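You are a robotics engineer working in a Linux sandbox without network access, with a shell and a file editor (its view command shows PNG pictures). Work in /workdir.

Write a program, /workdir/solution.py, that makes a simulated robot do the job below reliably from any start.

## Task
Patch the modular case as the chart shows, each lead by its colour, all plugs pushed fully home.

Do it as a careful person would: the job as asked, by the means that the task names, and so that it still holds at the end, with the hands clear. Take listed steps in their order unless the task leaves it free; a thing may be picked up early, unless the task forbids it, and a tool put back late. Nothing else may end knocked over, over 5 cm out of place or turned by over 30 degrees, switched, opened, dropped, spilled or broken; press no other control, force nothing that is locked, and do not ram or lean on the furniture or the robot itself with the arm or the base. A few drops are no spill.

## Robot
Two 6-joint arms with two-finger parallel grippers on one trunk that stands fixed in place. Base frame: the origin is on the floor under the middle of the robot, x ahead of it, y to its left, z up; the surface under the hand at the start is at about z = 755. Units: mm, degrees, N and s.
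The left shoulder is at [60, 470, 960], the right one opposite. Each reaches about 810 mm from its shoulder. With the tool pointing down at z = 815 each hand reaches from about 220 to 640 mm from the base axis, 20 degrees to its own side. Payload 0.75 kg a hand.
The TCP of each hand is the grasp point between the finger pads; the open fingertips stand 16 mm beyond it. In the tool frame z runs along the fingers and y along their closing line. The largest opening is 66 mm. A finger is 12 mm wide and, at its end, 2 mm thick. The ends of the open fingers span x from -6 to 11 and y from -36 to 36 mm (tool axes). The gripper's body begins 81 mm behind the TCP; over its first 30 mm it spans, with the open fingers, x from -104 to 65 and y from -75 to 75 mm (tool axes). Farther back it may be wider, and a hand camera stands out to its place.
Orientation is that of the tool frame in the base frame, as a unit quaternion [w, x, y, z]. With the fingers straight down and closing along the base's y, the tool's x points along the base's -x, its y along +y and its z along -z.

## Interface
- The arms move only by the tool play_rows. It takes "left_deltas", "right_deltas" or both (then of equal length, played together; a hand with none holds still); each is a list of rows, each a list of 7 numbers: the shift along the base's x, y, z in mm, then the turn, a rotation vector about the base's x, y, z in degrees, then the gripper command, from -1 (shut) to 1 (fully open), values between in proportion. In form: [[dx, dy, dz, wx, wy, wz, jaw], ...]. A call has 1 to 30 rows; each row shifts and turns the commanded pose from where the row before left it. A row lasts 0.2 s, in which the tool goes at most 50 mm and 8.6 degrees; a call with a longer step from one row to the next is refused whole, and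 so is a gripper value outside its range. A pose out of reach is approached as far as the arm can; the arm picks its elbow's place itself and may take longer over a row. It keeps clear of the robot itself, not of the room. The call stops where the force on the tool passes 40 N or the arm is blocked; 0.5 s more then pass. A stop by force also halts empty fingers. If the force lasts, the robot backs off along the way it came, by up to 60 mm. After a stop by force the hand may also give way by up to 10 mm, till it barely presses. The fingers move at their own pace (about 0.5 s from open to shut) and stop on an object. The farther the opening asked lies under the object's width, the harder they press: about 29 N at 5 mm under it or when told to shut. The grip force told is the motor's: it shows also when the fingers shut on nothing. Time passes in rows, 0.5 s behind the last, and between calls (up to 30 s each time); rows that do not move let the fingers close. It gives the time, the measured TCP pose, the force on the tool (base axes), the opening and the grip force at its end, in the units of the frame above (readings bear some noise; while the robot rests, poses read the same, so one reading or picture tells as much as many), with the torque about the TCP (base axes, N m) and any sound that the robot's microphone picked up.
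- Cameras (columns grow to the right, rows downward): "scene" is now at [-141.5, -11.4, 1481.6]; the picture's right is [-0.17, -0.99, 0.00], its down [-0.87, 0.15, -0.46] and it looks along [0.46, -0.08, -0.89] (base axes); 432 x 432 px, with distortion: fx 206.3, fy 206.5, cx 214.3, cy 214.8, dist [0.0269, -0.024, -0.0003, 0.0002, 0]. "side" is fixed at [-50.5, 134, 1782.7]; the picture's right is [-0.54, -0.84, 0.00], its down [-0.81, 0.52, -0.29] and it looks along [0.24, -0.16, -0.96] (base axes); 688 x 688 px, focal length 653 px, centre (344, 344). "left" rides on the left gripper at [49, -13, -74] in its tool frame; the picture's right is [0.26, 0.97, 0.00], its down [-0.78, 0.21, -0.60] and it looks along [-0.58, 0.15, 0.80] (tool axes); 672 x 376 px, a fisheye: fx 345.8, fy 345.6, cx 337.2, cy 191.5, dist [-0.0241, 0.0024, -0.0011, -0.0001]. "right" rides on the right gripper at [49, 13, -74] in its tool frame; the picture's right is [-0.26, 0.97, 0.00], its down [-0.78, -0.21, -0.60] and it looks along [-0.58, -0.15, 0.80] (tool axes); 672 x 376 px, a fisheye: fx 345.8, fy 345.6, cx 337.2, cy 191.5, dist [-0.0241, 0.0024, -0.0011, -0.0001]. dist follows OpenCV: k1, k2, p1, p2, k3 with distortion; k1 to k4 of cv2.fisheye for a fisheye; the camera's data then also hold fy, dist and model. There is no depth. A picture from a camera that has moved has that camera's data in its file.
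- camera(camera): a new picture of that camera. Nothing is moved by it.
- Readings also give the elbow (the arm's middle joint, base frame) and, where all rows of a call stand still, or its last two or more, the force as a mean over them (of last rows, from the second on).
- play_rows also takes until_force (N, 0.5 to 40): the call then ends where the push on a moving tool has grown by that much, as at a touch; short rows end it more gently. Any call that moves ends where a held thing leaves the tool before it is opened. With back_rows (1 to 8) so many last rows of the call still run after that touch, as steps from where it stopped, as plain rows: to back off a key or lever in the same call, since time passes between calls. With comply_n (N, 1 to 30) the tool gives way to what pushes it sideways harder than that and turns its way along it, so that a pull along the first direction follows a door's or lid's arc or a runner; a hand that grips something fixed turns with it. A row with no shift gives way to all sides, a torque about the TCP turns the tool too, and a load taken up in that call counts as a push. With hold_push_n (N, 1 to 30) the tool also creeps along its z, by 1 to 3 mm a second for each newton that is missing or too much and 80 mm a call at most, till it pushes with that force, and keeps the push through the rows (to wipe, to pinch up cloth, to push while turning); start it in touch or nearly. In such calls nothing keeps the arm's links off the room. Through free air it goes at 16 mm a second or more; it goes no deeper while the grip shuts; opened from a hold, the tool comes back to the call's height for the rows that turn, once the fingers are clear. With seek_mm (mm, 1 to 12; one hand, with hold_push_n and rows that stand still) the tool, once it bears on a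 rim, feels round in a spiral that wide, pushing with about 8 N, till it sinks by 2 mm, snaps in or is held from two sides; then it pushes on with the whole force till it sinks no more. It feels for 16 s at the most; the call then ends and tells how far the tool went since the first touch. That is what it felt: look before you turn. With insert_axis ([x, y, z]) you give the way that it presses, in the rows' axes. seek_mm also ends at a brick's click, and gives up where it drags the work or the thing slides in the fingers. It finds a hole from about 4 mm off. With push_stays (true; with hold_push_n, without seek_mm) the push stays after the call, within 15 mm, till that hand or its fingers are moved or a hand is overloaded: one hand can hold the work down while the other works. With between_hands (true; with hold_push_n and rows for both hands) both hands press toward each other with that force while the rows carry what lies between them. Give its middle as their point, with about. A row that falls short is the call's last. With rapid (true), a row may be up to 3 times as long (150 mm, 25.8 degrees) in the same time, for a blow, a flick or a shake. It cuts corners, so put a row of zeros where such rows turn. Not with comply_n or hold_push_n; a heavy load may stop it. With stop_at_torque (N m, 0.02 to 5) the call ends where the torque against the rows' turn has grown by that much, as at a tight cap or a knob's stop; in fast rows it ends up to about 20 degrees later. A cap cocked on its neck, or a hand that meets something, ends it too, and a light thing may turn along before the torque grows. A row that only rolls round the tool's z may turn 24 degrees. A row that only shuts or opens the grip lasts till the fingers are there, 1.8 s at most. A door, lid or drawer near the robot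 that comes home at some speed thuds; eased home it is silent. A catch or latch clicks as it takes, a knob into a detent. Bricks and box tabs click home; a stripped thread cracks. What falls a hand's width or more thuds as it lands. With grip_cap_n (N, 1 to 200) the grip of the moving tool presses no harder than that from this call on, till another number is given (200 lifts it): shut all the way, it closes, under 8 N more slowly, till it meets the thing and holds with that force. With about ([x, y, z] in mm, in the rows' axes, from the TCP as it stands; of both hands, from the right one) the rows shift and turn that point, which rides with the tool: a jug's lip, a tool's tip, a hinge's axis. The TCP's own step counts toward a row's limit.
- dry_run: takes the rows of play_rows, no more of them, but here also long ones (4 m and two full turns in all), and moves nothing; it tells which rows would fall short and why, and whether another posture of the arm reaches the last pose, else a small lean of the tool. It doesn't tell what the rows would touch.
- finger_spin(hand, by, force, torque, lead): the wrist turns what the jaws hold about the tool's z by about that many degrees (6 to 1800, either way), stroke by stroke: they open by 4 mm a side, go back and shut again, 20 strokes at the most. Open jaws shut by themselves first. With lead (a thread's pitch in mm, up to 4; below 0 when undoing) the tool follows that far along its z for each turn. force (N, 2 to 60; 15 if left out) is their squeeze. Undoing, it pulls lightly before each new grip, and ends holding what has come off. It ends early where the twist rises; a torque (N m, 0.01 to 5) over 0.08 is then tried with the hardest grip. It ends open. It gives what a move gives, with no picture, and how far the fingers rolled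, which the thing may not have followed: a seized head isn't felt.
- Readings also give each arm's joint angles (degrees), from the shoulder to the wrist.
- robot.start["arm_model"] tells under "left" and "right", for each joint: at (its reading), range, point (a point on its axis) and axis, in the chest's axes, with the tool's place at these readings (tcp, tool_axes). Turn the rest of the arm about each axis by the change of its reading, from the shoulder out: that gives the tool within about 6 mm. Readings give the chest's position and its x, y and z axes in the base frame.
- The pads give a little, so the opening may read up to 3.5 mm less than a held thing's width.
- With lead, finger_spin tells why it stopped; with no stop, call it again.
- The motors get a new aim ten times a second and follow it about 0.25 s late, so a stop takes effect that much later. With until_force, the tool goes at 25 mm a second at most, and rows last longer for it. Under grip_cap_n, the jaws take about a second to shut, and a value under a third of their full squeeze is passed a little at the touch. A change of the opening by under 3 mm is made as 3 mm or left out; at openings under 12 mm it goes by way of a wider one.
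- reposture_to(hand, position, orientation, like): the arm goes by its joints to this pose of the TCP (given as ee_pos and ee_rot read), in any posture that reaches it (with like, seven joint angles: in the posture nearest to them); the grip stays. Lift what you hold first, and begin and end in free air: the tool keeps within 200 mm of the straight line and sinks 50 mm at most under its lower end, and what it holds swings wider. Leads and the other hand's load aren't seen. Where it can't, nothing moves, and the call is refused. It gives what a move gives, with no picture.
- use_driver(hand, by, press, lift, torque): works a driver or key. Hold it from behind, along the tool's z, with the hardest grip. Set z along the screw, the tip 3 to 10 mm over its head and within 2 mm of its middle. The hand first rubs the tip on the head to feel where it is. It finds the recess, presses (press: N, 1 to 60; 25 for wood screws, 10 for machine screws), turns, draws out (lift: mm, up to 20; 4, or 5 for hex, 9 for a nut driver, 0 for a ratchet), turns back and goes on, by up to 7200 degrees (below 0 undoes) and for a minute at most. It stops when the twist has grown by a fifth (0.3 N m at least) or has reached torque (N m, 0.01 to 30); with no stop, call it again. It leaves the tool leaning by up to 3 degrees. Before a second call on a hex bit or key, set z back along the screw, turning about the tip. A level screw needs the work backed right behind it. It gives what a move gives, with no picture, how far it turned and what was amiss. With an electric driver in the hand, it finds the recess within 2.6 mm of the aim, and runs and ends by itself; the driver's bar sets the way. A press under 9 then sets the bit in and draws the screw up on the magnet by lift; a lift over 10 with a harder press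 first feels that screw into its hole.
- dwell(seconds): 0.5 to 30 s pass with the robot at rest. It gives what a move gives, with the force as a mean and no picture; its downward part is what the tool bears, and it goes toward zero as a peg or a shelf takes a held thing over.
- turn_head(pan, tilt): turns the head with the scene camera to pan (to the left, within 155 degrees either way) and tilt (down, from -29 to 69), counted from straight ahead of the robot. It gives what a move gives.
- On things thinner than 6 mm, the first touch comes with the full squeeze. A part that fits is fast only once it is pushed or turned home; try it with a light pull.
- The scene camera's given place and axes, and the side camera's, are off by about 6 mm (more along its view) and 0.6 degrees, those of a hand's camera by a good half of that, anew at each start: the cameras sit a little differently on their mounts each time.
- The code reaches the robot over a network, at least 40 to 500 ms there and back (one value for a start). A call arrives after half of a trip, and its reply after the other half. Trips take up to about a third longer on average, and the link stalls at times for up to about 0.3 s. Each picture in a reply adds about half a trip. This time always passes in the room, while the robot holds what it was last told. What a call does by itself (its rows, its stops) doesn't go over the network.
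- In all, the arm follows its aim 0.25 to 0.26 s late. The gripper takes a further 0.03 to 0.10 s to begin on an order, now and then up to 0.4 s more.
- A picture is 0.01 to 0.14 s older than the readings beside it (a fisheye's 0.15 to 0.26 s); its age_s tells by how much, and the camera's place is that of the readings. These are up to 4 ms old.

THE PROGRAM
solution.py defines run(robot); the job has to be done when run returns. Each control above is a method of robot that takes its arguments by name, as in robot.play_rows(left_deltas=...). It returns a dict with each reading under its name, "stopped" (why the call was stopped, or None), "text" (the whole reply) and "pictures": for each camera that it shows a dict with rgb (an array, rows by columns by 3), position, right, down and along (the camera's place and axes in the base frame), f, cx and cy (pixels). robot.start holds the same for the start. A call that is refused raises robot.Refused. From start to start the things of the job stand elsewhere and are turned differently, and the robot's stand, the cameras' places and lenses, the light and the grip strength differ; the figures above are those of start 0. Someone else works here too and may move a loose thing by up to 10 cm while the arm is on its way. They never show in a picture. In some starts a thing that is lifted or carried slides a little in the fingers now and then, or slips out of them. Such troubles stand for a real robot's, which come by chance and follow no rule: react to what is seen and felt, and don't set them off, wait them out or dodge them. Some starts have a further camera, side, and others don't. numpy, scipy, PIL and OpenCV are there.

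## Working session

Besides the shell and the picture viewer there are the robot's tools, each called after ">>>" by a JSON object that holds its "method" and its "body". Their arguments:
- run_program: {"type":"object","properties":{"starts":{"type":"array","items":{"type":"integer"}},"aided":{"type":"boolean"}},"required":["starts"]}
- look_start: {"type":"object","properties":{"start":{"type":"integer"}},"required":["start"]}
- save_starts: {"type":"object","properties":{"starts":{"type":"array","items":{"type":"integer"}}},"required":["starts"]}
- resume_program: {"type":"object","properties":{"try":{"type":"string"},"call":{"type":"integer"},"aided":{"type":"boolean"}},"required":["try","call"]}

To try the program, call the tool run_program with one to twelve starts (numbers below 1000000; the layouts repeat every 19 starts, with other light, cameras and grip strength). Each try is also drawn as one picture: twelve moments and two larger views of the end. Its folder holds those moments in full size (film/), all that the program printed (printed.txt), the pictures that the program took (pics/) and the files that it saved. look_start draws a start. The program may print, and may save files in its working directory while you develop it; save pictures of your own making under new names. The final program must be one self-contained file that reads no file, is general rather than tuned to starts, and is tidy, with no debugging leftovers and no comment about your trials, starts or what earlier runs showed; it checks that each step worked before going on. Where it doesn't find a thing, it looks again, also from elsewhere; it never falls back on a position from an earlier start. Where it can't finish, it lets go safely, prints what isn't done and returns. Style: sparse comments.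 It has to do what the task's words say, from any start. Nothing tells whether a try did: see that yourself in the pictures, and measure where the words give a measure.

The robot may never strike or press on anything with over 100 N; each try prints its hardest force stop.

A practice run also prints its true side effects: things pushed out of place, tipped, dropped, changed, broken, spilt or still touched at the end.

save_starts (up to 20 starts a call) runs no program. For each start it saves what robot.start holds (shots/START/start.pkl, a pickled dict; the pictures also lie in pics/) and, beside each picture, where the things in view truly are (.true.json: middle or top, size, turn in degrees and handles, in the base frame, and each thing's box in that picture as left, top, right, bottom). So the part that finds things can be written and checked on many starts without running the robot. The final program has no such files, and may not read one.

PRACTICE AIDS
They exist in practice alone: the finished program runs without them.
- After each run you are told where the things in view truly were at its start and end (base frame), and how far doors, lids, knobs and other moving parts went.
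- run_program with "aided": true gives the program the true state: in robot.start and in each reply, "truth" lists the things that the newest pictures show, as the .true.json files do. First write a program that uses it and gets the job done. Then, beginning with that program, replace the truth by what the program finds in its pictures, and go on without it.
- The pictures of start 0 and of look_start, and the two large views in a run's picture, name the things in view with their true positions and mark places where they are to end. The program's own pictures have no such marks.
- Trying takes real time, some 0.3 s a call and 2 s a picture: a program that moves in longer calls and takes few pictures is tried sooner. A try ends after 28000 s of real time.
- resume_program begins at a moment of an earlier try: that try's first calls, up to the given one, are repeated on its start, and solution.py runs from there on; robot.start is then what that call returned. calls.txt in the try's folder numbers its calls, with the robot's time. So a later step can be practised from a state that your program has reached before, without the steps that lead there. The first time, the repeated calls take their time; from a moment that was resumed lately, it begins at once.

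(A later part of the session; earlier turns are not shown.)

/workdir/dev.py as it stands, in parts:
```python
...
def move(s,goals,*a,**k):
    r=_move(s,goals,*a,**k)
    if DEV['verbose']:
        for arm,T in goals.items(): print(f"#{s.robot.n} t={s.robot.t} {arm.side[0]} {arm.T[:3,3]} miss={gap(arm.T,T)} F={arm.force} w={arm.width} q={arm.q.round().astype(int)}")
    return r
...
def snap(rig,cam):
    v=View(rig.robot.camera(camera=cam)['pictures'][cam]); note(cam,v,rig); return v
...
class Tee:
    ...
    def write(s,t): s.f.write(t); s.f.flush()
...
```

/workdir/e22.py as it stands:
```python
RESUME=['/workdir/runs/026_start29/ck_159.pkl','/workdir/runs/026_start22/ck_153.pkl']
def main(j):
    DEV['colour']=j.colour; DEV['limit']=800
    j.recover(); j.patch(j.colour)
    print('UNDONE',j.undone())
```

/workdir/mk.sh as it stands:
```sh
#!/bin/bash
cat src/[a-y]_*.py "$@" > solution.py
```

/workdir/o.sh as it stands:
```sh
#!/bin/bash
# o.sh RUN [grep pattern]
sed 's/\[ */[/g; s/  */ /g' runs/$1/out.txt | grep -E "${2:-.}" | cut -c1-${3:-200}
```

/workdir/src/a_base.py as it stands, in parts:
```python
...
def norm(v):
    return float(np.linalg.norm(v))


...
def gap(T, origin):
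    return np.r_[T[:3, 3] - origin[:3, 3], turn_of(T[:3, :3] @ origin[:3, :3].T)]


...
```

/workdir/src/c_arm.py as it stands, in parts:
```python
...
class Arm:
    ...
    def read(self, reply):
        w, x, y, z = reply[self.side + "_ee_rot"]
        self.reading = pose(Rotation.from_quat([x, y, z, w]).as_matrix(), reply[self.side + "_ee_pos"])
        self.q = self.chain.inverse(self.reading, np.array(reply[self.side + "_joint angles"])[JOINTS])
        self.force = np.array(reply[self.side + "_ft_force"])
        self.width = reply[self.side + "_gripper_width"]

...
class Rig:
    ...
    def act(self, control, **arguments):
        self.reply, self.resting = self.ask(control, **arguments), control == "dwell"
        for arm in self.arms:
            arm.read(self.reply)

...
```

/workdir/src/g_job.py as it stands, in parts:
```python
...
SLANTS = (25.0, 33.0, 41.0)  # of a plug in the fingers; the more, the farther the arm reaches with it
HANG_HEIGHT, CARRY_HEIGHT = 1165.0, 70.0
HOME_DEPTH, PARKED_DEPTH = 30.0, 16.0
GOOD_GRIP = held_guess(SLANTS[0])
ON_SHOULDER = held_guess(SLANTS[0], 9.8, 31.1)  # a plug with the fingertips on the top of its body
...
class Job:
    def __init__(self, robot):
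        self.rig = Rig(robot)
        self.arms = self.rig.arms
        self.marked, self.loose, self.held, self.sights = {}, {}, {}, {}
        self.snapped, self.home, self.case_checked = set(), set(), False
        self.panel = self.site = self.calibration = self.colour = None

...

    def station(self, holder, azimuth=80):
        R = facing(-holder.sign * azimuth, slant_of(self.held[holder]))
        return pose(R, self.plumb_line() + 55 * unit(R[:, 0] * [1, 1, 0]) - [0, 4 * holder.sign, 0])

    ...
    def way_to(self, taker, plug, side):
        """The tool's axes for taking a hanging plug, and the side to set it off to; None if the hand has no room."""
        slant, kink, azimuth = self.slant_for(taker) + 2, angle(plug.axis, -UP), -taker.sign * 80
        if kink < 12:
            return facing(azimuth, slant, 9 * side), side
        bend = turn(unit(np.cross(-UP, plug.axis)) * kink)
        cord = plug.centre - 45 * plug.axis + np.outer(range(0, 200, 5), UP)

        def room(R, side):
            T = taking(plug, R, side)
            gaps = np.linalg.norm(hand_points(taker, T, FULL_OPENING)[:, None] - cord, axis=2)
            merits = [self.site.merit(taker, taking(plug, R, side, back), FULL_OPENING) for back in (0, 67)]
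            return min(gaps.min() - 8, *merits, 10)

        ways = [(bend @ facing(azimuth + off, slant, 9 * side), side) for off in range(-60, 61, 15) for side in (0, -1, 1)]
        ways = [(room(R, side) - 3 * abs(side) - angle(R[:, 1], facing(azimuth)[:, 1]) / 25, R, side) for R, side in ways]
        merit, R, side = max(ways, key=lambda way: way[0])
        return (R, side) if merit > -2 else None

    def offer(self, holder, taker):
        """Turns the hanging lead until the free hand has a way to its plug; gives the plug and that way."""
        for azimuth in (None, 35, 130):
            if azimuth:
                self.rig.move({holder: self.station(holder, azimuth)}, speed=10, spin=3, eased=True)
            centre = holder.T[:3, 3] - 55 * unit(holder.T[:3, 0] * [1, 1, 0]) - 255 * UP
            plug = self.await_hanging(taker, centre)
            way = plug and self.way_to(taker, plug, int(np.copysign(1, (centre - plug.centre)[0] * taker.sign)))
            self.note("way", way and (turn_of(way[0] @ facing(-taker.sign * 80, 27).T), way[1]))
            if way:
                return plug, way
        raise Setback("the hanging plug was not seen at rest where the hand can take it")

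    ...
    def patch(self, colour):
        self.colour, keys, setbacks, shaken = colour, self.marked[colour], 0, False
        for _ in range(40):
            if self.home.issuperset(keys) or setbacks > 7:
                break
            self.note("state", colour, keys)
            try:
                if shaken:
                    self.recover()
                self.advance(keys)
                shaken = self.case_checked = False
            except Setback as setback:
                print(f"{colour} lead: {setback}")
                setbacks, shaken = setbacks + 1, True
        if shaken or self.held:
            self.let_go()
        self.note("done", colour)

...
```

```bash
cd /workdir && python3 - <<'E'
p='src/g_job.py'; s=open(p).read()
s=s.replace("        if kink < 12:\n","        if kink < 9:\n")
s=s.replace('''        for azimuth in (None, 35, 130):
            if azimuth:
                self.rig.move({holder: self.station(holder, azimuth)}, speed=10, spin=3, eased=True)
''','''        for azimuth in itertools.islice(self.turns, len(HANG_AZIMUTHS)):
            T = self.station(holder, azimuth)
            if norm(gap(T, holder.T)[3:]) > 10:
                self.rig.move({holder: T}, speed=10, spin=3, eased=True)
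''')
s=s.replace("HANG_HEIGHT, CARRY_HEIGHT = 1165.0, 70.0\n","HANG_HEIGHT, CARRY_HEIGHT = 1165.0, 70.0\nHANG_AZIMUTHS = (80, 35, 130)\n")
s=s.replace("def station(self, holder, azimuth=80):","def station(self, holder, azimuth=HANG_AZIMUTHS[0]):")
s=s.replace("self.panel = self.site = self.calibration = self.colour = None","self.panel = self.site = self.calibration = self.colour = self.turns = None")
s=s.replace('''colour, self.marked[colour], 0, False
''','''colour, self.marked[colour], 0, False
        self.turns = itertools.cycle(HANG_AZIMUTHS)
''')
open(p,'w').write(s)
E
./mk.sh dev.py e22.py; python3 -c "
import itertools,pickle;pickle.dumps(itertools.cycle((1,2)))"; python3 --version; ./o.sh 026_start29 "." 200 | sed -n '/#157/,/#226/p' | grep -v " pull "
```

```text
Python 3.13.15
#157 t=211 p36 state red ['r'] [(1, 0)]
#157 FAULT waiting red right
red lead: the held thing left the tool
#159 t=215 p36 state red ['r'] [(1, 0)]
#167 t=227 p37 case [-1.4 -0.3 -0.9 0.1 -0.3 0. ]
#174 t=237 p38 panel 14 [-0.2 -0.2 -0.1]
#174 t=237 p38 standing [0.62 c=[459.5 82.2 819.6] ax=[-0.03, 0.03, -1.0]] | T z=812 err=[1.2 2.5 -2.4] tilt 2.5/0 dir 2.5 [-0.9 0.9 -31.7]
 >>#185 ['stopped in row 2 (left hand): the arm was blocked; the commanded pose is now the measured one']
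red lead: the robot stopped in row 2 (left hand): the arm was blocked
#185 t=250 p38 state red ['l'] []
 >>#186 ['heard: pop', 'stopped in row 9 (left hand): the arm was blocked; the commanded pose is now the measured one']
red lead: the robot stopped in row 9 (left hand): the arm was blocked
#186 t=253 p38 state red ['l'] []
#192 t=260 p39 case [-4.3 5.1 -0.5 -0.2 -0.3 -1.7]
#195 t=263 p40 held l 0.62 n1 slant 17.3 c=[0.5 -0. 12.9] tip=[13.9 -0. 55.9] (own 0.62 alone 0.62 17.3 0.0) w=12.5 | T z=901 err=[2.4 2.5 -1.8] tilt 0.7/1 dir 1.1
 >>#196 ['left hand out of reach, approached as far as the arm can: row 15 (row 15: the arm is stretched; short by 15.0 mm and 1.0 degrees)']
#200 t=275 p41 hanging [0.62 c=[98.2 16.9 897.1] ax=[0.12, 0.08, -0.99]] | T z=888 err=[-5.6 -6.3 -0.8] tilt 8.4/10 [-47.8 22.4 -9.4]
#202 t=278 p42 hanging [0.62 c=[139.3 12.2 896.8] ax=[0.28, 0.09, -0.96]] | T z=888 err=[33. -2.9 -0.7] tilt 16.9/10 [-6.8 17.7 -9.7]
#204 t=281 p43 hanging [0.61 c=[143.1 12.2 898.1] ax=[0.29, 0.1, -0.95]] | T z=888 err=[19. 0.2 0.6] tilt 17.8/13 [-3. 17.7 -8.4]
#206 t=283 p44 hanging [0.65 c=[123.1 23.2 896.6] ax=[0.22, 0.11, -0.97]] | T z=888 err=[-13.7 5.2 -1.1] tilt 14.1/16 [-22.9 28.7 -9.9]
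#208 t=286 p45 hanging [0.63 c=[124.3 20.2 895.2] ax=[0.22, 0.1, -0.97]] | T z=888 err=[1.6 1.2 -2.5] tilt 14.1/14 [-21.7 25.7 -11.3]
#210 t=290 p46 hanging [0.63 c=[125.3 26.6 891.7] ax=[0.22, 0.08, -0.97]] | T z=888 err=[2.6 7.4 -6. ] tilt 13.6/14 [-20.7 32.1 -14.8]
#210 t=290 p46 way (array([4.3, -18.3, -45.6]), -1)
#213 t=296 p47 near [0.42 c=[124.9 18.3 895.1] ax=[0.13, 0.09, -0.99]] | T z=888 err=[1.3 -0.7 -2.8] tilt 9.4/14
#216 t=299 p48 near [0.68 c=[124. 18.5 895.4] ax=[0.22, 0.09, -0.97]] | T z=888 err=[1.2 -0.6 -2.3] tilt 13.6/14
#221 t=305 p49 there [0.63 c=[123.1 18.5 895.6] ax=[0.23, 0.09, -0.97]] | T z=888 err=[0.4 -0.6 -2.1] tilt 14.2/14 [4.3 -11.5 14. ] [0. 0.6 -1.9]
 >>#223 ['stopped in row 14 (right hand): the force on the tool passed its limit at 40 N (the readings are from after the stop); the commanded pose is now the measured one']
red lead: the robot stopped in row 14 (right hand): the force on the tool passed its limit at 40 N (the readings are from after the stop)
#223 t=310 p49 state red ['l', 'r'] []
 >>#224 ['stopped in row 4 (left hand): the held thing left the tool; the commanded pose is now the measured one']
red lead: the robot stopped in row 4 (left hand): the held thing left the tool
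#224 t=312 p49 state red ['l', 'r'] []
#229 t=319 p50 case [-1.6 -0.6 1. 0.1 -0.2 -0.1]
#232 t=323 p51 held r 0.59 n1 slant 25.6 c=[-0.9 0. 15.6] tip=[18.5 -0.5 56.2] (own 0.59 alone 0.59 25.6 0.0) w=12.5 | T z=938 err=[0.8 -0.1 -0.9] tilt 1.4/1 dir 1.6
#237 t=333 p52 hanging [0.58 c=[165.4 -20.4 915.7] ax=[-0.27, 0.31, -0.91]] | T z=905 err=[0.7 2.7 1.6] tilt 24.6/23 [18.3 -25.4 8.7]
#239 t=336 p53 hanging [0.59 c=[165.5 -20.5 915.8] ax=[-0.29, 0.35, -0.89]] | T z=905 err=[0.7 3. 1.9] tilt 27.1/23 [18.4 -25.5 8.8]
#239 t=336 p53 way (array([10.2, 26.5, -58.8]), 0)
#242 t=341 p54 near [0.68 c=[158. -19.8 912. ] ax=[-0.24, 0.37, -0.9]] | T z=905 err=[-6.4 -3.2 -2. ] tilt 26.1/24
#245 t=344 p55 near [0.65 c=[162.8 -23.3 913.1] ax=[-0.25, 0.31, -0.92]] | T z=905 err=[-1.7 -0.2 -1.1] tilt 23.6/24
#250 t=349 p56 there [0.69 c=[166.4 -21.8 914.3] ax=[-0.25, 0.3, -0.92]] | T z=905 err=[7. 4.1 0.1] tilt 22.8/24 [5.3 -0.6 11.5] [2.6 -0.8 -2.5]
#254 t=353 p57 there [0.67 c=[167. -21.7 915. ] ax=[-0.27, 0.29, -0.92]] | T z=905 err=[1.3 1.2 0.8] tilt 23.1/23 [2.1 -0.7 12.6] [-0.5 -0.9 -1.4]
 >>#256 ['stopped in row 15 (left hand): the force on the tool passed its limit at 40 N (the readings are from after the stop); the commanded pose is now the measured one']
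red lead: the robot stopped in row 15 (left hand): the force on the tool passed its limit at 40 N (the readings are from after the stop)
#256 t=359 p57 state red ['r', 'l'] []
 >>#257 ['stopped in row 5 (right hand): the held thing left the tool; the commanded pose is now the measured one']
red lead: the robot stopped in row 5 (right hand): the held thing left the tool
#257 t=361 p57 state red ['r', 'l'] []
#262 t=368 p58 case [0. 0.4 -1. -0. -0.1 0.1]
#265 t=371 p59 held l 0.60 n1 slant 26.5 c=[-1.6 0.1 12.4] tip=[18.5 0.6 52.7] (own 0.60 alone 0.60 26.5 0.0) w=12.5 | T z=940 err=[1.7 0.5 0.3] tilt 1.1/2 dir 1.1
#270 t=381 p60 hanging [0.69 c=[108.5 21.3 905. ] ax=[0.25, -0.08, -0.97]] | T z=901 err=[4. 4.5 -5.6] tilt 15.2/14 [-38.1 27. -5. ]
#272 t=384 p61 hanging [0.68 c=[108.1 19.5 906.3] ax=[0.26, -0.05, -0.97]] | T z=901 err=[1.6 3. -4.4] tilt 15.1/15 [-38.5 25.2 -3.8]
#272 t=384 p61 way (array([-0.9, -22.1, -60.3]), -1)
#275 t=390 p62 near [0.63 c=[117.5 22.1 907. ] ax=[0.29, -0.01, -0.96]] | T z=903 err=[6.4 36. -5.6] tilt 16.7/17 dir 8.1
#278 t=393 p63 near [0.66 c=[107.1 27.8 907.4] ax=[0.27, 0.0, -0.96]] | T z=902 err=[-0.2 33.8 -4.2] tilt 15.9/16 dir 7.0
#283 t=399 p64 there [0.59 c=[107.5 17. 907.8] ax=[0.27, -0.04, -0.96]] | T z=900 err=[-0.8 -0.4 -1.8] tilt 15.8/15 [8.9 -23.1 16.7] [4.1 -11. 0.3]
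#287 t=402 p65 there [0.68 c=[108.6 17.3 907.5] ax=[0.27, -0.03, -0.96]] | T z=900 err=[0.3 -0. -2.2] tilt 15.7/15 [5. -11.7 17. ] [0.2 0.2 0.5]
 >>#289 ['stopped in row 14 (right hand): the force on the tool passed its limit at 40 N (the readings are from after the stop); the commanded pose is now the measured one']
red lead: the robot stopped in row 14 (right hand): the force on the tool passed its limit at 40 N (the readings are from after the stop)
 >>#290 ['stopped in row 4 (right hand): the force on the tool passed its limit at 40 N (the readings are from after the stop); the commanded pose is now the measured one']
 >>#291 ['stopped in row 3 (right hand): the force on the tool passed its limit at 40 N (the readings are from after the stop); the commanded pose is now the measured one']
#291 t=410 p65 done red [] [[-278, -9, 896], [-271, -15, 979]]
#293 t=411 p66 state blue [] []
#302 t=423 p68 lying [0.63 c=[527.3 -333.1 762.1] ax=[0.08, 1.0, 0.0]] | T z=762 err=[4.1 3.9 0.1] tilt 90.0/90 dir 0.9 0
#310 t=431 p69 held r 0.56 n1 slant 65.6 c=[3.1 0.3 11.2] tip=[44.1 0.5 29.8] (own 0.56 alone 0.56 65.6 0.0) w=12.5 | T z=806 err=[3.9 3.8 0.1] tilt 90.4/90 dir 2.1
#310 t=431 p69 state blue ['r'] []
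#316 t=440 p70 held r 0.65 n1 slant 44.2 c=[2.7 0.2 11.4] tip=[34. 0.2 43.6] (own 0.65 alone 0.65 44.2 0.0) w=12.5 | T z=821 err=[3.6 3.8 -1. ] tilt 42.0/42 dir 0.9
#322 t=448 p71 held r 0.66 n1 slant 32.8 c=[1.7 0.1 12.2] tip=[26.1 0.7 50. ] (own 0.66 alone 0.66 32.8 0.0) w=12.5 | T z=820 err=[2.8 3.5 -0.5] tilt 31.5/32 dir 1.5
#328 t=456 p72 held r 0.65 n1 slant 22.5 c=[1. 0.2 12.4] tip=[18.3 0.5 54. ] (own 0.65 alone 0.65 22.5 0.0) w=12.5 | T z=821 err=[3. 3.2 -0.8] tilt 22.6/23 dir 1.0
 >>#330 ['right hand out of reach, approached as far as the arm can: row 14 (row 14: joint 5 at its end (1 is at the shoulder); short by 10.0 mm and 1.0 degrees)']
 >>#331 ['heard: thud, thud, thud, thud']
#334 t=470 p73 hanging [0.64 c=[153.8 -5.4 905.4] ax=[-0.03, -0.03, -1.0]] | T z=896 err=[-5.5 10.3 -0.6] tilt 2.3/4 [9.9 -13.5 7.3]
#336 t=473 p74 hanging [0.63 c=[157.6 -12.6 905. ] ax=[-0.01, -0.06, -1.0]] | T z=895 err=[0.5 1.8 0.1] tilt 3.4/3 [13.6 -20.7 6.9]
#338 t=475 p75 hanging [0.63 c=[156.6 -7.4 908.2] ax=[-0.01, -0.09, -1.0]] | T z=895 err=[-0.5 5.7 3.2] tilt 5.2/3 [12.7 -15.6 10.1]
#338 t=475 p75 way (array([-17.3, 6. , 1.3]), -1)
#341 t=478 p76 near [0.50 c=[158.1 -15.2 904.7] ax=[-0.03, -0.03, -1.0]] | T z=895 err=[0.8 -1.4 -0.3] tilt 2.2/3
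#344 t=482 p77 near [0.68 c=[158.8 -15.7 904.7] ax=[-0.03, -0.02, -1.0]] | T z=895 err=[1.5 -1.9 -0.3] tilt 2.0/3
#350 t=488 p78 there [0.69 c=[158.1 -12. 906. ] ax=[-0.02, -0.05, -1.0]] | T z=895 err=[0.9 1.6 1. ] tilt 2.9/3 [8.6 -12.7 11.9] [4.2 -0.2 -2.9]
#355 t=492 p79 there [0.70 c=[158.2 -12.2 905.9] ax=[-0.02, -0.05, -1.0]] | T z=895 err=[1. 1.3 0.9] tilt 2.9/3 [5.4 -13.1 15.1] [1. -0.6 0.4]
#359 t=498 p80 held l 0.67 n1 slant 40.4 c=[3.3 -0.1 12. ] tip=[32.5 -0.7 46.3] (own 0.67 alone 0.67 40.4 0.0) w=12.5 | T z=941 err=[1. 0.6 -0.1] tilt 14.2/13 dir 2.0
#360 t=498 p81 held r 0.64 n2 slant 22.3 c=[1.3 0.2 12. ] tip=[18.3 0.5 53.6] (own 0.63 alone 0.63 22.1 0.2) w=12.5 | T z=944 err=[1.5 0.2 -0.3] tilt 3.9/3
#360 t=498 p81 state blue ['r', 'l'] []
#360 t=498 p81 insert left (0, 5) -60 17.78774778106142 False
#361 FAULT over1 blue left
blue lead: the held thing left the tool
#363 t=507 p81 state blue ['r', 'l'] []
#370 t=517 p82 case [-1. -0.7 0.2 0.1 -0.3 0. ]
#373 t=521 p83 held r 0.63 n3 slant 22.7 c=[1.2 0.2 12.2] tip=[18.6 0.4 53.7] (own 0.61 alone 0.63 23.3 0.4) w=12.5 | T z=911 err=[2.5 1.7 -0.1] tilt 4.2/4
#378 t=533 p84 hanging [0.63 c=[152. -32.6 915.4] ax=[-0.03, -0.16, -0.99]] | T z=903 err=[24.6 -11.1 2.5] tilt 9.2/9 [10.6 -38.2 7.8]
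#380 t=535 p85 hanging [0.62 c=[145.1 -40.2 912.5] ax=[-0.07, -0.13, -0.99]] | T z=903 err=[9.4 -27.4 -0.4] tilt 8.3/6 [3.7 -45.8 4.9]
#382 t=537 p86 hanging [0.62 c=[144.9 -27.4 916.7] ax=[-0.06, -0.18, -0.98]] | T z=903 err=[2.3 -19.2 3.9] tilt 10.8/4 [3.5 -33.1 9.1]
#384 t=539 p87 hanging [0.63 c=[152.7 -16.4 913.3] ax=[-0.03, -0.05, -1.0]] | T z=903 err=[0.4 -3.9 0.3] tilt 3.5/3 [11.4 -22. 5.7]
#386 t=541 p88 hanging [0.63 c=[154.4 -20.5 911.8] ax=[-0.04, -0.02, -1.0]] | T z=903 err=[3. -5.6 -1.2] tilt 2.3/4 [13. -26.1 4.1]
#386 t=541 p88 way (array([-17.3, 6. , 1.3]), -1)
#389 t=545 p89 near [0.39 c=[151.2 -24.8 906.6] ax=[-0.05, -0.19, -0.98]] | T z=903 err=[-0.2 -9.6 -6.3] tilt 11.1/4
#392 t=548 p90 near [0.67 c=[153.2 -19.8 913.3] ax=[-0.05, -0.02, -1.0]] | T z=903 err=[1.7 -3. 0.3] tilt 2.9/4
#397 t=554 p91 there [0.68 c=[152.6 -15.9 914.3] ax=[-0.04, -0.06, -1.0]] | T z=903 err=[1.3 0.5 1.3] tilt 3.8/4 [6.9 -14. 10.5] [2.4 -1.5 -4.2]
#402 t=558 p92 there [0.68 c=[152.5 -16.3 914.4] ax=[-0.04, -0.06, -1.0]] | T z=903 err=[1.2 0.1 1.4] tilt 3.8/4 [4.3 -14.3 14.7] [-0.2 -1.7 0.1]
#406 t=565 p93 held l 0.66 n1 slant 40.2 c=[1.5 -0. 11.4] tip=[30.6 0.7 45.8] (own 0.66 alone 0.66 40.2 0.0) w=12.5 | T z=941 err=[1.9 0.8 0.9] tilt 14.3/14 dir 1.8
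#407 t=565 p94 held r 0.62 n4 slant 22.7 c=[1.2 0.2 12.2] tip=[18.6 0.4 53.7] (own 0.60 alone 0.60 22.7 0.2) w=12.5 | T z=943 err=[1.6 -0.1 -1. ] tilt 3.4/3
#407 t=565 p94 state blue ['r', 'l'] []
#407 t=565 p94 insert left (0, 5) -50 17.56844410883855 False
#410 t=571 p95 held l 0.64 n2 slant 40.4 c=[1.5 -0. 11.4] tip=[30.7 0.7 45.7] (own 0.62 alone 0.62 40.3 0.2) w=12.5 | T z=897 err=[2.6 1.3 -0.4] tilt 1.2/1 dir 0.7
#410 t=571 p95 panel 0 [0. -0. 0.]
#413 t=574 p96 held l 0.65 n3 slant 40.4 c=[1.5 -0. 11.4] tip=[30.7 0.7 45.7] (own 0.67 alone 0.67 40.3 0.1) w=12.5 | T z=873 err=[2.1 0.9 -0.3] tilt 0.3/1 dir 1.9
#413 t=574 p96 panel 12 [-0.8 -0. 1.3]
#416 t=577 p97 held l 0.65 n4 slant 40.3 c=[1.6 -0.1 11.3] tip=[30.6 0.6 45.6] (own 0.68 alone 0.68 40.1 0.1) w=12.5 | T z=852 err=[2.2 1.8 -0.3] tilt 0.1/1 dir 2.3
#416 t=577 p97 panel 16 [-0.7 0. 1.2]
#420 t=583 p97 push 7 2 [-0.2 0.5 -9.7] [-7.5 13.6 3.4] 
#421 t=584 p97 push 13 2 [-0. 0.3 -12.1] [0. -1.3 9.1] 
#423 t=585 p98 held l 0.63 n4 slant 40.4 c=[1.5 -0. 11.4] tip=[30.6 0.5 45.7] (own 0.56 alone 0.58 38.3 1.3) w=12.5 | T z=831 err=[2. 0.9 -0.6] tilt 0.2/2 dir 2.0
#423 t=585 p98 entered [-0. 0.1 -12.1]
#424 t=587 p98 push 15 2 [0.1 -0.1 -13.8] [-1.1 1.2 8.8] 
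#425 t=588 p98 push 17 5 [0. -0.3 -17.5] [-3.5 6.5 11.2] 
#430 t=597 p98 state blue ['r'] [(0, 5)]
#431 t=597 p98 insert right (1, 7) 50 18.200407029910252 True
#435 t=602 p99 held r 0.62 n4 slant 22.8 c=[1.2 0.2 12.2] tip=[18.6 0.3 53.7] (own 0.64 alone 0.66 23.3 0.5) w=12.5 | T z=903 err=[1.7 2.8 0.2] tilt 1.0/1 dir 0.9
#435 t=602 p99 panel 34 [-0.3 0.8 0.3]
#438 t=605 p100 held r 0.63 n4 slant 23.2 c=[0.8 0.1 12.7] tip=[18.6 0.2 54. ] (own 0.66 alone 0.67 23.3 0.2) w=12.5 | T z=873 err=[2.7 2.8 -0.8] tilt 0.1/0
#438 t=605 p100 panel 30 [-0.6 0.8 0.4]
#441 t=608 p101 held r 0.64 n4 slant 23.3 c=[0.7 0.1 12.8] tip=[18.5 0.3 54.2] (own 0.67 alone 0.67 23.3 0.3) w=12.5 | T z=854 err=[2.7 2.8 -0.9] tilt 0.2/0
#441 t=608 p101 panel 29 [-0.2 0.5 0.5]
#446 t=614 p101 push 10 2 [0.2 0.2 -11.2] [3.7 3.5 8.1] 
#448 t=615 p102 held r 0.65 n4 slant 23.2 c=[0.6 0. 13. ] tip=[18.4 0.2 54.3] (own 0.59 alone 0.66 20.5 1.4) w=12.5 | T z=831 err=[3.1 3.2 -0.6] tilt 0.3/1
#448 t=615 p102 entered [0.3 0.2 -11.5]
#449 t=617 p102 push 14 5 [-0.5 -0.1 -16.7] [-2.7 -1.1 8.6] 
#450 t=618 p102 push 20 5 [0.3 0.1 -20.2] [-10.4 -4.8 12.6] 
#451 t=619 p102 push 23 5 [0.8 0.6 -22.1] [4.3 0.9 14.6] 
#452 t=620 p102 push 25 8 [0.5 0.4 -25.9] [2.7 1. 13.6] 
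#453 t=621 p102 push 29 8 [0.9 0.4 -28.9] [5.4 2.7 14.4] 
 >>#454 ['heard: snap']
#454 t=622 p102 push 32 8 [1.1 0.6 -30.9] [4.6 2.7 23.5] heard: snap
#459 t=628 p103 panel 27 [0. 0.5 0.3]
#459 t=628 p103 standing [0.60 c=[475.2 -195.4 820.3] ax=[-0.02, -0.01, -1.0]] | T z=812 err=[2. 1.5 -1.7] tilt 1.2/0 [-0.7 -0.6 -31.1]
#461 t=633 p103 state blue [] [(0, 5), (1, 7)]
#467 t=640 p104 panel 22 [-0.4 0.2 0.4]
#467 t=640 p104 standing [0.63 c=[427.1 -118.4 833.8] ax=[0.0, -0.01, -1.0]] | T z=825 err=[3.1 2.5 -1.2] tilt 0.3/0 [0.6 0.6 -17.6]
#471 t=645 p104 neck 5.6 [-0.9 0.7 -1.7 -0.2 -0.3 -0.1]
#472 t=646 p104 push 19 8 [0.2 0.3 -18.7] [2.3 3.4 19. ] 
#473 t=647 p104 push 22 8 [0.2 0.4 -18.8] [-8.4 -6.6 14.5] 
#474 t=648 p104 push 22 11 [-0.5 -0.6 -22.6] [-6.2 -4.2 15.9] 
#475 t=650 p104 push 26 11 [-0.7 -1.4 -26.3] [3.2 5.2 19.4] 
 >>#476 ['heard: snap']
#476 t=650 p104 push 29 11 [-0.6 -1.1 -28.9] [5.1 2.8 21.1] heard: snap
#481 t=656 p105 panel 27 [-0.5 0.3 0.2]
#481 t=656 p105 standing [0.61 c=[426.9 -119. 820. ] ax=[-0.03, -0.03, -1.0]] | T z=812 err=[2.5 1.7 -1.9] tilt 2.7/0 [-1.2 -1.3 -31.3]
#483 t=661 p105 done blue [('blue', [14, -83, 99], 151)] [[-3, -2, 812], [-2, -2, 812]]
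#485 t=662 p106 state orange [] []
#493 t=672 p108 lying [0.61 c=[602.4 221.6 761.6] ax=[0.0, -1.0, 0.0]] | T z=762 err=[0.4 3.6 -0.4] tilt 90.0/90 dir 0.2 0
#501 t=680 p109 held l 0.57 n1 slant 63.7 c=[1.1 -0.3 14.8] tip=[41.4 -0.5 34.8] (own 0.57 alone 0.57 63.7 0.0) w=12.2 | T z=800 err=[1. 3.2 -2.4] tilt 88.8/90 dir 1.3
#501 t=680 p109 state orange ['l'] []
#507 t=689 p110 held l 0.63 n1 slant 27.9 c=[0.6 -0.2 14.3] tip=[21.7 -0. 54. ] (own 0.63 alone 0.63 27.9 0.0) w=12.5 | T z=820 err=[1.4 2.2 -0.2] tilt 26.9/27 dir 0.3
#507 FAULT pivoted orange left
orange lead: the held thing left the tool
#509 t=692 p110 state orange ['l'] []
#517 t=707 p111 case [-0.8 -0.7 -1.2 0. -0.2 0.1]
#530 t=732 p114 lying [0.55 c=[540. 189. 762.8] ax=[0.83, -0.55, 0.0]] | T z=763 err=[1.3 2.4 -0.2] tilt 90.0/81 dir 10.4 8
#538 t=740 p115 held l 0.64 n1 slant 55.7 c=[1.8 -0.1 11.9] tip=[38.9 -0.8 37.2] (own 0.64 alone 0.64 55.7 0.0) w=12.5 | T z=805 err=[0.9 2.5 -0.8] tilt 80.3/80 dir 0.9
#538 t=740 p115 state orange ['l'] []
#544 t=750 p116 held l 0.63 n1 slant 29.9 c=[0.7 -0.2 12.1] tip=[23.2 0.6 51.1] (own 0.63 alone 0.63 29.9 0.0) w=12.5 | T z=821 err=[0.9 1.9 -0.6] tilt 28.8/29 dir 0.1
 >>#546 ['left hand out of reach, approached as far as the arm can: row 14 (row 14: joint 5 at its end (1 is at the shoulder); short by 5.0 mm and 1.0 degrees)']
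#550 t=765 p117 hanging [0.61 c=[158.2 8.2 911.2] ax=[0.17, 0.09, -0.98]] | T z=900 err=[-6.1 -19.9 1.4] tilt 10.9/10 dir 1.9 [12. 14.4 10.7]
#552 t=768 p118 hanging [0.59 c=[156.8 7.9 910.1] ax=[0.16, 0.07, -0.98]] | T z=899 err=[-2.5 -8.5 1.3] tilt 10.1/9 [10.6 14. 9.6]
#554 t=771 p119 hanging [0.58 c=[157.4 9.2 908.6] ax=[0.16, 0.05, -0.99]] | T z=898 err=[-1. -6.2 0.8] tilt 9.7/9 [11.1 15.3 8.1]
#554 t=771 p119 way (array([1.6, 8.9, 0. ]), 1)
#557 t=776 p120 near [0.39 c=[159.7 9.4 908.5] ax=[0.14, 0.03, -0.99]] | T z=898 err=[2.1 -3.3 0.6] tilt 8.2/8
#560 t=779 p121 near [0.60 c=[158.7 13.4 906.4] ax=[0.15, -0.01, -0.99]] | T z=898 err=[1.1 0.3 -1.5] tilt 8.4/8
#565 t=784 p122 there [0.58 c=[158.6 12.1 907.1] ax=[0.14, 0.01, -0.99]] | T z=898 err=[1. -0.7 -0.8] tilt 8.3/8 [4.3 12. 14.6] [0.9 0.1 -1.2]
#569 t=791 p123 held r 0.60 n1 slant 24.0 c=[2. 0.2 11.9] tip=[20.4 0.8 53. ] (own 0.60 alone 0.60 24.0 0.0) w=12.5 | T z=945 err=[1. -0.4 -1.1] tilt 2.4/2
#570 t=791 p124 held l 0.64 n2 slant 30.5 c=[0.4 -0.2 12.8] tip=[23.3 0.5 51.5] (own 0.66 alone 0.67 31.2 0.5) w=12.5 | T z=942 err=[1.6 0.6 0.5] tilt 4.6/5 dir 1.5
#570 t=791 p124 state orange ['l', 'r'] []
#571 t=791 p124 insert right (0, 7) 60 17.67188052407255 True
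#574 t=797 p125 held r 0.63 n2 slant 24.5 c=[1.6 0.1 12.6] tip=[20.2 0.7 53.6] (own 0.66 alone 0.68 24.9 0.7) w=12.5 | T z=906 err=[2.2 2.1 -1.1] tilt 0.8/1
#574 t=797 p125 panel 34 [-0. 0.3 0. ]
#577 t=800 p126 held r 0.64 n3 slant 24.7 c=[1.4 0.1 13.1] tip=[20.2 0.7 53.9] (own 0.68 alone 0.68 25.0 0.4) w=12.5 | T z=874 err=[2.7 2.4 -0.4] tilt 0.2/0 dir 0.2
#577 t=800 p126 panel 22 [0. 0.2 0.1]
#580 t=803 p127 held r 0.65 n4 slant 24.8 c=[1.2 0. 13.2] tip=[20.1 0.6 54.1] (own 0.65 alone 0.65 24.9 0.2) w=12.5 | T z=853 err=[2.6 2.6 -0.6] tilt 0.3/1 dir 0.3
#580 t=803 p127 panel 15 [-0.1 0.1 0.3]
#585 t=809 p127 push 7 2 [-0.1 0.4 -9.1] [-3.1 0.2 3.7] 
#586 t=810 p127 push 12 2 [0.1 0.5 -12.3] [2.4 1.3 7.2] 
#588 t=811 p128 held r 0.65 n4 slant 24.9 c=[1.1 -0. 13.5] tip=[20. 0.5 54.3] (own 0.57 alone 0.63 21.6 1.8) w=12.5 | T z=830 err=[3.5 2.9 -0.6] tilt 0.2/1 dir 0.2
#588 t=811 p128 entered [0.2 0.7 -12.5]
#589 t=813 p128 push 16 5 [0.2 0.5 -18.2] [3.1 1.3 7.1] 
#590 t=814 p128 push 21 5 [0.3 0.6 -22.1] [2.1 0.7 13.6] 
#591 t=815 p128 push 25 5 [0.2 0.8 -25.1] [1.9 1. 13.1] 
#592 t=816 p128 push 28 5 [0.1 0.9 -27.2] [1.6 1.7 14.8] 
 >>#593 ['heard: snap']
#593 t=817 p128 push 30 5 [0.5 0.9 -29.8] [3. 2. 12.5] heard: snap
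#598 t=822 p129 panel 12 [-0.1 0.2 0.1]
#598 t=822 p129 standing [0.61 c=[433.2 -198.8 822.1] ax=[0.02, 0.02, -1.0]] | T z=813 err=[2.3 2.4 -0.9] tilt 1.3/1 dir 1.2 [0.6 0.9 -29.5]
#600 t=827 p129 state orange ['l'] [(0, 7)]
#601 t=827 p129 insert left (0, 3) -50 18.073862502426323 True
#605 t=831 p130 held l 0.64 n3 slant 31.2 c=[-0. -0. 13.5] tip=[23.3 0.6 52. ] (own 0.62 alone 0.63 31.6 0.3) w=12.5 | T z=910 err=[2.4 1.5 -0.4] tilt 0.5/0
#605 t=831 p130 panel 17 [-0.5 -0.3 0.4]
#608 t=835 p131 held l 0.63 n4 slant 31.3 c=[-0.1 0. 13.7] tip=[23.2 0.6 52.1] (own 0.62 alone 0.62 31.6 0.3) w=12.5 | T z=874 err=[2. 1.6 -0.9] tilt 0.2/0
#608 t=835 p131 panel 19 [-0.6 -0.4 0.6]
#611 t=838 p132 held l 0.64 n4 slant 31.5 c=[-0.3 0.1 13.9] tip=[23.2 0.6 52.3] (own 0.64 alone 0.64 31.3 0.1) w=12.5 | T z=855 err=[2.1 0.8 -1.2] tilt 0.2/1
#611 t=838 p132 panel 20 [-0.7 -0.4 0.5]
#616 t=844 p132 push 8 2 [0.1 0.5 -10. ] [1.2 -2.2 4.9] 
#617 t=845 p132 push 13 2 [0.1 0.3 -11.5] [-1.5 2. 7.9] 
#619 t=846 p133 held l 0.61 n4 slant 31.7 c=[-0.4 0.1 14.2] tip=[23.2 0.6 52.5] (own 0.56 alone 0.57 31.5 0.4) w=12.5 | T z=831 err=[2.5 1.2 -0.7] tilt 0.1/2
#619 t=846 p133 entered [0.2 0.2 -11.7]
#620 t=848 p133 push 15 5 [0.6 -0.2 -15.3] [3.3 -5.1 10.4] 
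#621 t=849 p133 push 18 5 [0.6 -0.1 -17.2] [-3.3 3.8 8.5] 
#622 t=850 p133 push 20 8 [0.9 -0.3 -19.1] [-1.7 1.7 12.2] 
#623 t=851 p133 push 22 11 [1.3 -0.7 -20.9] [5.8 -5.8 19.9] 
#628 t=856 p134 panel 19 [-0.6 -0.2 0.4]
#628 t=856 p134 standing [0.63 c=[420.8 -39.9 830.3] ax=[-0.01, 0.01, -1.0]] | T z=822 err=[2.7 1.1 -1.7] tilt 0.8/1 [0.3 -0.2 -21.1]
#632 t=861 p134 neck 5.9 [0.5 -0.6 0.3 -0.2 0. 0.1]
#633 t=862 p134 push 21 8 [0.8 -0.9 -20.3] [8.4 -11.3 18.1] 
#634 t=863 p134 push 23 8 [0.8 -0.8 -20.6] [-5.6 8.7 13.1] 
#635 t=864 p134 push 24 11 [0.9 -1. -21.9] [8.5 -9.1 19. ] 
#636 t=865 p134 push 25 14 [1. -0.5 -23.9] [4.4 -8.1 22.5] 
#637 t=866 p134 push 27 14 [1. -0.7 -25.8] [8.5 -11.2 23.9] 
 >>#638 ['heard: snap']
#638 t=868 p134 push 29 17 [1. -0.6 -27.1] [3.6 -4.9 24.6] heard: snap
#643 t=873 p135 panel 20 [-0.7 -0.1 0.5]
#643 t=873 p135 standing [0.61 c=[420.7 -39.8 821.6] ax=[0.0, -0.01, -1.0]] | T z=813 err=[2.7 1.1 -1.4] tilt 0.6/1 [0.7 -0.8 -29.8]
#645 t=878 p135 done orange [('blue', [14, -83, 99], 151), ('orange', [-17, -68, 96], 143)] [[-2, -2, 813], [-2, -2, 813]]
UNDONE ['red', 'white', 'green', 'purple']
ok<string>:2: DeprecationWarning: Pickle, copy, and deepcopy support will be removed from itertools in Python 3.14.
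```

>>> {"method": "resume_program", "body": {"try": "026_start29", "call": 159, "aided": true}}

```text
start 29: the program ran to its end; ended at 493 s after 193 calls; force stops 1, the hardest at 40 N; side effects: none; picture: runs/029_start29/film.png
truly, at the start (base frame, mm): red modular lead middle [452.0, 293.0, 758.0]; red modular plug middle [412.0, 193.0, 762.0], turned 32.0 degrees; red modular plug middle [447.0, 185.0, 762.0], turned 160.0 degrees; white modular lead middle [434.0, -397.0, 758.0]; white modular plug middle [410.0, -292.0, 762.0], turned 127.0 degrees; white modular plug middle [446.0, -291.0, 762.0], turned 8.0 degrees; green modular lead middle [508.0, 315.0, 758.0]; green modular plug middle [488.0, 209.0, 762.0], turned 11.0 degrees; green modular plug middle [524.0, 208.0, 762.0], turned 165.0 degrees; blue modular lead middle [505.0, -437.0, 758.0]; blue modular plug middle [487.0, -335.0, 762.0], turned 7.0 degrees; blue modular plug middle [524.0, -327.0, 762.0], turned 161.0 degrees; orange modular lead middle [584.0, 315.0, 758.0]; orange modular plug middle [566.0, 209.0, 762.0], turned 12.0 degrees; orange modular plug middle [602.0, 208.0, 762.0], turned 173.0 degrees; purple modular lead middle [584.0, -417.0, 758.0]
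truly, at the end (base frame, mm): red modular lead middle [498.0, 44.0, 895.0]; red modular plug middle [463.0, 0.0, 813.0], turned -86.0 degrees; red modular plug middle [459.0, 80.0, 812.0], turned 111.0 degrees; white modular lead middle [434.0, -397.0, 758.0]; white modular plug middle [410.0, -292.0, 762.0], turned 127.0 degrees; white modular plug middle [446.0, -291.0, 762.0], turned 8.0 degrees; green modular lead middle [508.0, 315.0, 758.0]; green modular plug middle [488.0, 209.0, 762.0], turned 54.0 degrees; green modular plug middle [524.0, 208.0, 762.0], turned 163.0 degrees; blue modular lead middle [505.0, -437.0, 758.0]; blue modular plug middle [487.0, -335.0, 762.0], turned 7.0 degrees; blue modular plug middle [524.0, -327.0, 762.0], turned 161.0 degrees; orange modular lead middle [584.0, 315.0, 758.0]; orange modular plug middle [566.0, 209.0, 762.0], turned 12.0 degrees; orange modular plug middle [602.0, 208.0, 762.0], turned 173.0 degrees; purple modular lead middle [584.0, -417.0, 758.0]
ok sim 493.2 wall 487
```

```bash
cd /workdir && ./o.sh 029_start29 "state|pull|lead:|>>|insert|there|way|done|UNDONE|Err" 190
```

```text
#168 t=230 p0 state red [] [(1, 0)]
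#179 t=244 p1 pull 0 [1.3 -0.9 -31.6] [4.8 -2.8 -14.4]
#180 t=245 p1 pull 1 [0.6 -1.2 -28.5] [-10.4 7.6 -9.8]
#181 t=246 p1 pull 2 [1.2 -1.1 -27.9] [2. -1.2 -17. ]
#182 t=247 p1 pull 3 [0.8 -1.6 -24.2] [-12.4 9.5 -11.2]
#183 t=249 p1 pull 4 [1.7 -1.3 -23.8] [4.7 -3.3 -20.1]
#184 t=250 p1 pull 5 [1.9 -1.9 -20. ] [-9.7 8.6 -9.8]
#185 t=251 p1 pull 6 [2.6 -1.9 -19.2] [0.4 2.3 -20.9]
#186 t=253 p1 pull 7 [2.3 -3.1 -13.8] [-11.7 10.8 -11.7]
#187 t=254 p1 pull 8 [3.9 -3. -13.2] [14.5 -13.3 -16.7]
 >>#188 ['heard: pop']
#188 t=255 p1 pull 9 [11.8 -13.6 9.7] [-1.8 1.4 -5.9]
#194 t=261 p2 state red ['l'] []
 >>#196 ['left hand out of reach, approached as far as the arm can: row 16 (row 16: joint 5 at its end (1 is at the shoulder); short by 5.0 mm and 7.0 degrees)']
 >>#206 ['left hand out of reach, approached as far as the arm can: row 14 (row 14: joint 5 at its end (1 is at the shoulder); short by 10.0 mm and 1.0 degrees)']
#218 t=309 p8 way (array([2.5, -18.7, -45.5]), -1)
#230 t=325 p11 there [0.66 c=[122.9 13.1 887.5] ax=[0.23, 0.06, -0.97]] | T z=880 err=[0.2 -0.2 -2.3] tilt 13.9/13 [5.1 -12. 15.2] [0.6 0. -1. ]
 >>#232 ['stopped in row 14 (right hand): the force on the tool passed its limit at 40 N (the readings are from after the stop); the commanded pose is now the measured one']
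red lead: the robot stopped in row 14 (right hand): the force on the tool passed its limit at 40 N (the readings are from after the stop)
#232 t=330 p11 state red ['l', 'r'] []
 >>#233 ['heard: thud', 'stopped in row 5 (left hand): the held thing left the tool; the commanded pose is now the measured one']
red lead: the robot stopped in row 5 (left hand): the held thing left the tool
#233 t=333 p11 state red ['l', 'r'] []
#249 t=362 p15 way None
#255 t=379 p17 way (array([-6.5, 27. , -29.4]), 0)
#266 t=393 p20 there [0.65 c=[184. -2.6 915.7] ax=[-0.44, -0.01, -0.9]] | T z=907 err=[1.6 0.4 -0.3] tilt 26.1/26 [3.5 -0.1 12.6] [1. -0.2 -1.2]
#271 t=400 p22 state red ['r', 'l'] []
#272 t=400 p22 insert left (1, 0) -50 19.25228381460545 True
 >>#298 ['heard: snap']
#305 t=441 p27 state red ['r'] [(1, 0)]
#306 t=441 p27 insert right (1, 2) 50 20.0 True
 >>#343 ['heard: snap']
#350 t=492 p33 done red [('red', [57, 99, 89], 126)] [[-1, -3, 813], [0, -3, 812]]
UNDONE ['white', 'green', 'purple', 'blue', 'orange']
```

```bash
cd /workdir && cat > e23.py <<'E'
RESUME=['/workdir/runs/029_start29/ck_232.pkl']
def main(j):
    DEV['colour']=j.colour; rig=j.rig
    for a in j.arms: print(a.side,a.T[:3,3],a.force,a.q)
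    rig.act('turn_head',pan=0,tilt=69)
    for c in ('scene','left','right'): snap(rig,c)
    print([t for t in DEV['truth'] if 'red' in t['name']])
    try: snap(rig,'side')
    except Exception as e: print(e)
E
./mk.sh dev.py e23.py; grep -n -E "^ *(22[0-9]|23[0-4])\b" runs/029_start29/calls.txt | cut -c1-140; head -3 runs/029_start29/calls.txt | cut -c1-200
```

```text
220:220 315.4 s dwell
221:221 315.6 s camera
222:222 317.6 s play_rows
223:223 318.8 s dwell
224:224 318.9 s camera
225:225 320.5 s play_rows
226:226 322.1 s play_rows
227:227 322.9 s play_rows
228:228 323.8 s play_rows
229:229 324.9 s dwell
230:230 325.0 s camera
231:231 327.0 s play_rows
232:232 330.4 s play_rows
233:233 332.6 s play_rows
234:234 334.1 s play_rows
1 2.2 s play_rows
2 3.4 s dwell
3 3.5 s camera
```

>>> {"method": "resume_program", "body": {"try": "029_start29", "call": 232, "aided": true}}

```text
start 29: the program ran to its end; ended at 333 s after 5 calls; force stops 1, the hardest at 40 N; side effects: mod red a is still touched; mod red b is still touched; mod red lead is still touched; picture: runs/030_start29/film.png
truly, at the start (base frame, mm): red modular lead middle [452.0, 293.0, 758.0]; red modular plug middle [412.0, 193.0, 762.0], turned 32.0 degrees; red modular plug middle [447.0, 185.0, 762.0], turned 160.0 degrees; white modular lead middle [434.0, -397.0, 758.0]; white modular plug middle [410.0, -292.0, 762.0], turned 127.0 degrees; white modular plug middle [446.0, -291.0, 762.0], turned 8.0 degrees; green modular lead middle [508.0, 315.0, 758.0]; green modular plug middle [488.0, 209.0, 762.0], turned 11.0 degrees; green modular plug middle [524.0, 208.0, 762.0], turned 165.0 degrees; blue modular lead middle [505.0, -437.0, 758.0]; blue modular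 plug middle [487.0, -335.0, 762.0], turned 7.0 degrees; blue modular plug middle [524.0, -327.0, 762.0], turned 161.0 degrees; orange modular lead middle [584.0, 315.0, 758.0]; orange modular plug middle [566.0, 209.0, 762.0], turned 12.0 degrees; orange modular plug middle [602.0, 208.0, 762.0], turned 173.0 degrees; purple modular lead middle [584.0, -417.0, 758.0]
truly, at the end (base frame, mm): red modular lead middle [142.0, -37.0, 1033.0]; red modular plug middle [139.0, -75.0, 899.0], turned -72.0 degrees; red modular plug middle [139.0, 77.0, 988.0], turned 106.0 degrees; white modular lead middle [434.0, -397.0, 758.0]; white modular plug middle [410.0, -292.0, 762.0], turned 127.0 degrees; white modular plug middle [446.0, -291.0, 762.0], turned 8.0 degrees; green modular lead middle [508.0, 315.0, 758.0]; green modular plug middle [488.0, 209.0, 762.0], turned 54.0 degrees; green modular plug middle [524.0, 208.0, 762.0], turned 163.0 degrees; blue modular lead middle [505.0, -437.0, 758.0]; blue modular plug middle [487.0, -335.0, 762.0], turned 7.0 degrees; blue modular plug middle [524.0, -327.0, 762.0], turned 161.0 degrees; orange modular lead middle [584.0, 315.0, 758.0]; orange modular plug middle [566.0, 209.0, 762.0], turned 12.0 degrees; orange modular plug middle [602.0, 208.0, 762.0], turned 173.0 degrees; purple modular lead middle [584.0, -417.0, 758.0]
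ok sim 331.7 wall 10
```

```bash
cd /workdir && cat runs/030_start29/out.txt | cut -c1-900; python3 - <<'E'
import cv2,glob,numpy as np
P=sorted(glob.glob('/workdir/runs/030_start29/pics/*.png')); print(P[-6:])
def last(c): 
    L=[p for p in P if c in p]; return cv2.imread(L[-1]) if L else np.zeros((432,432,3),np.uint8)
s=cv2.resize(last('scene')[90:340,90:340],(752,752),interpolation=cv2.INTER_CUBIC)
s=np.clip((s/255.)**0.6*255,0,255).astype(np.uint8)
cv2.imwrite('/workdir/v/a.png',np.hstack([s,np.vstack([last('left'),last('right')])]))
E
```

```text
left [ 140.6   79.5 1007.1] [-1.1 -0.5 -2.2] [ 79.6  -9.3 115.6  -2.9  43.6  11.8]
right [137.2 -78.3 922.9] [-0.1 -4.9 -4. ] [ 82.8   2.  117.9 -13.8  42.3  25.5]
[{'name': 'red modular lead', 'centre': [142.0, -37.0, 1033.0], 'corners': [[144.0, 58.0, 1016.0], [144.0, 58.0, 1016.0], [138.0, -72.0, 952.0], [145.0, -77.0, 1053.0]], 'top_z': 1081.0}, {'name': 'red modular plug', 'centre': [139.0, -75.0, 899.0], 'size': [14.0, 14.0, 70.0], 'yaw': -72.0, 'tilt': 4, 'foot_top_z': [864.0, 935.0]}, {'name': 'red modular plug', 'centre': [139.0, 77.0, 988.0], 'size': [14.0, 14.0, 70.0], 'yaw': 106.0, 'tilt': 35, 'foot_top_z': [956.0, 1021.0]}]
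ok
['/workdir/runs/030_start29/pics/272_scene.png', '/workdir/runs/030_start29/pics/273_left.png', '/workdir/runs/030_start29/pics/274_right.png', '/workdir/runs/030_start29/pics/275_side.png']
```

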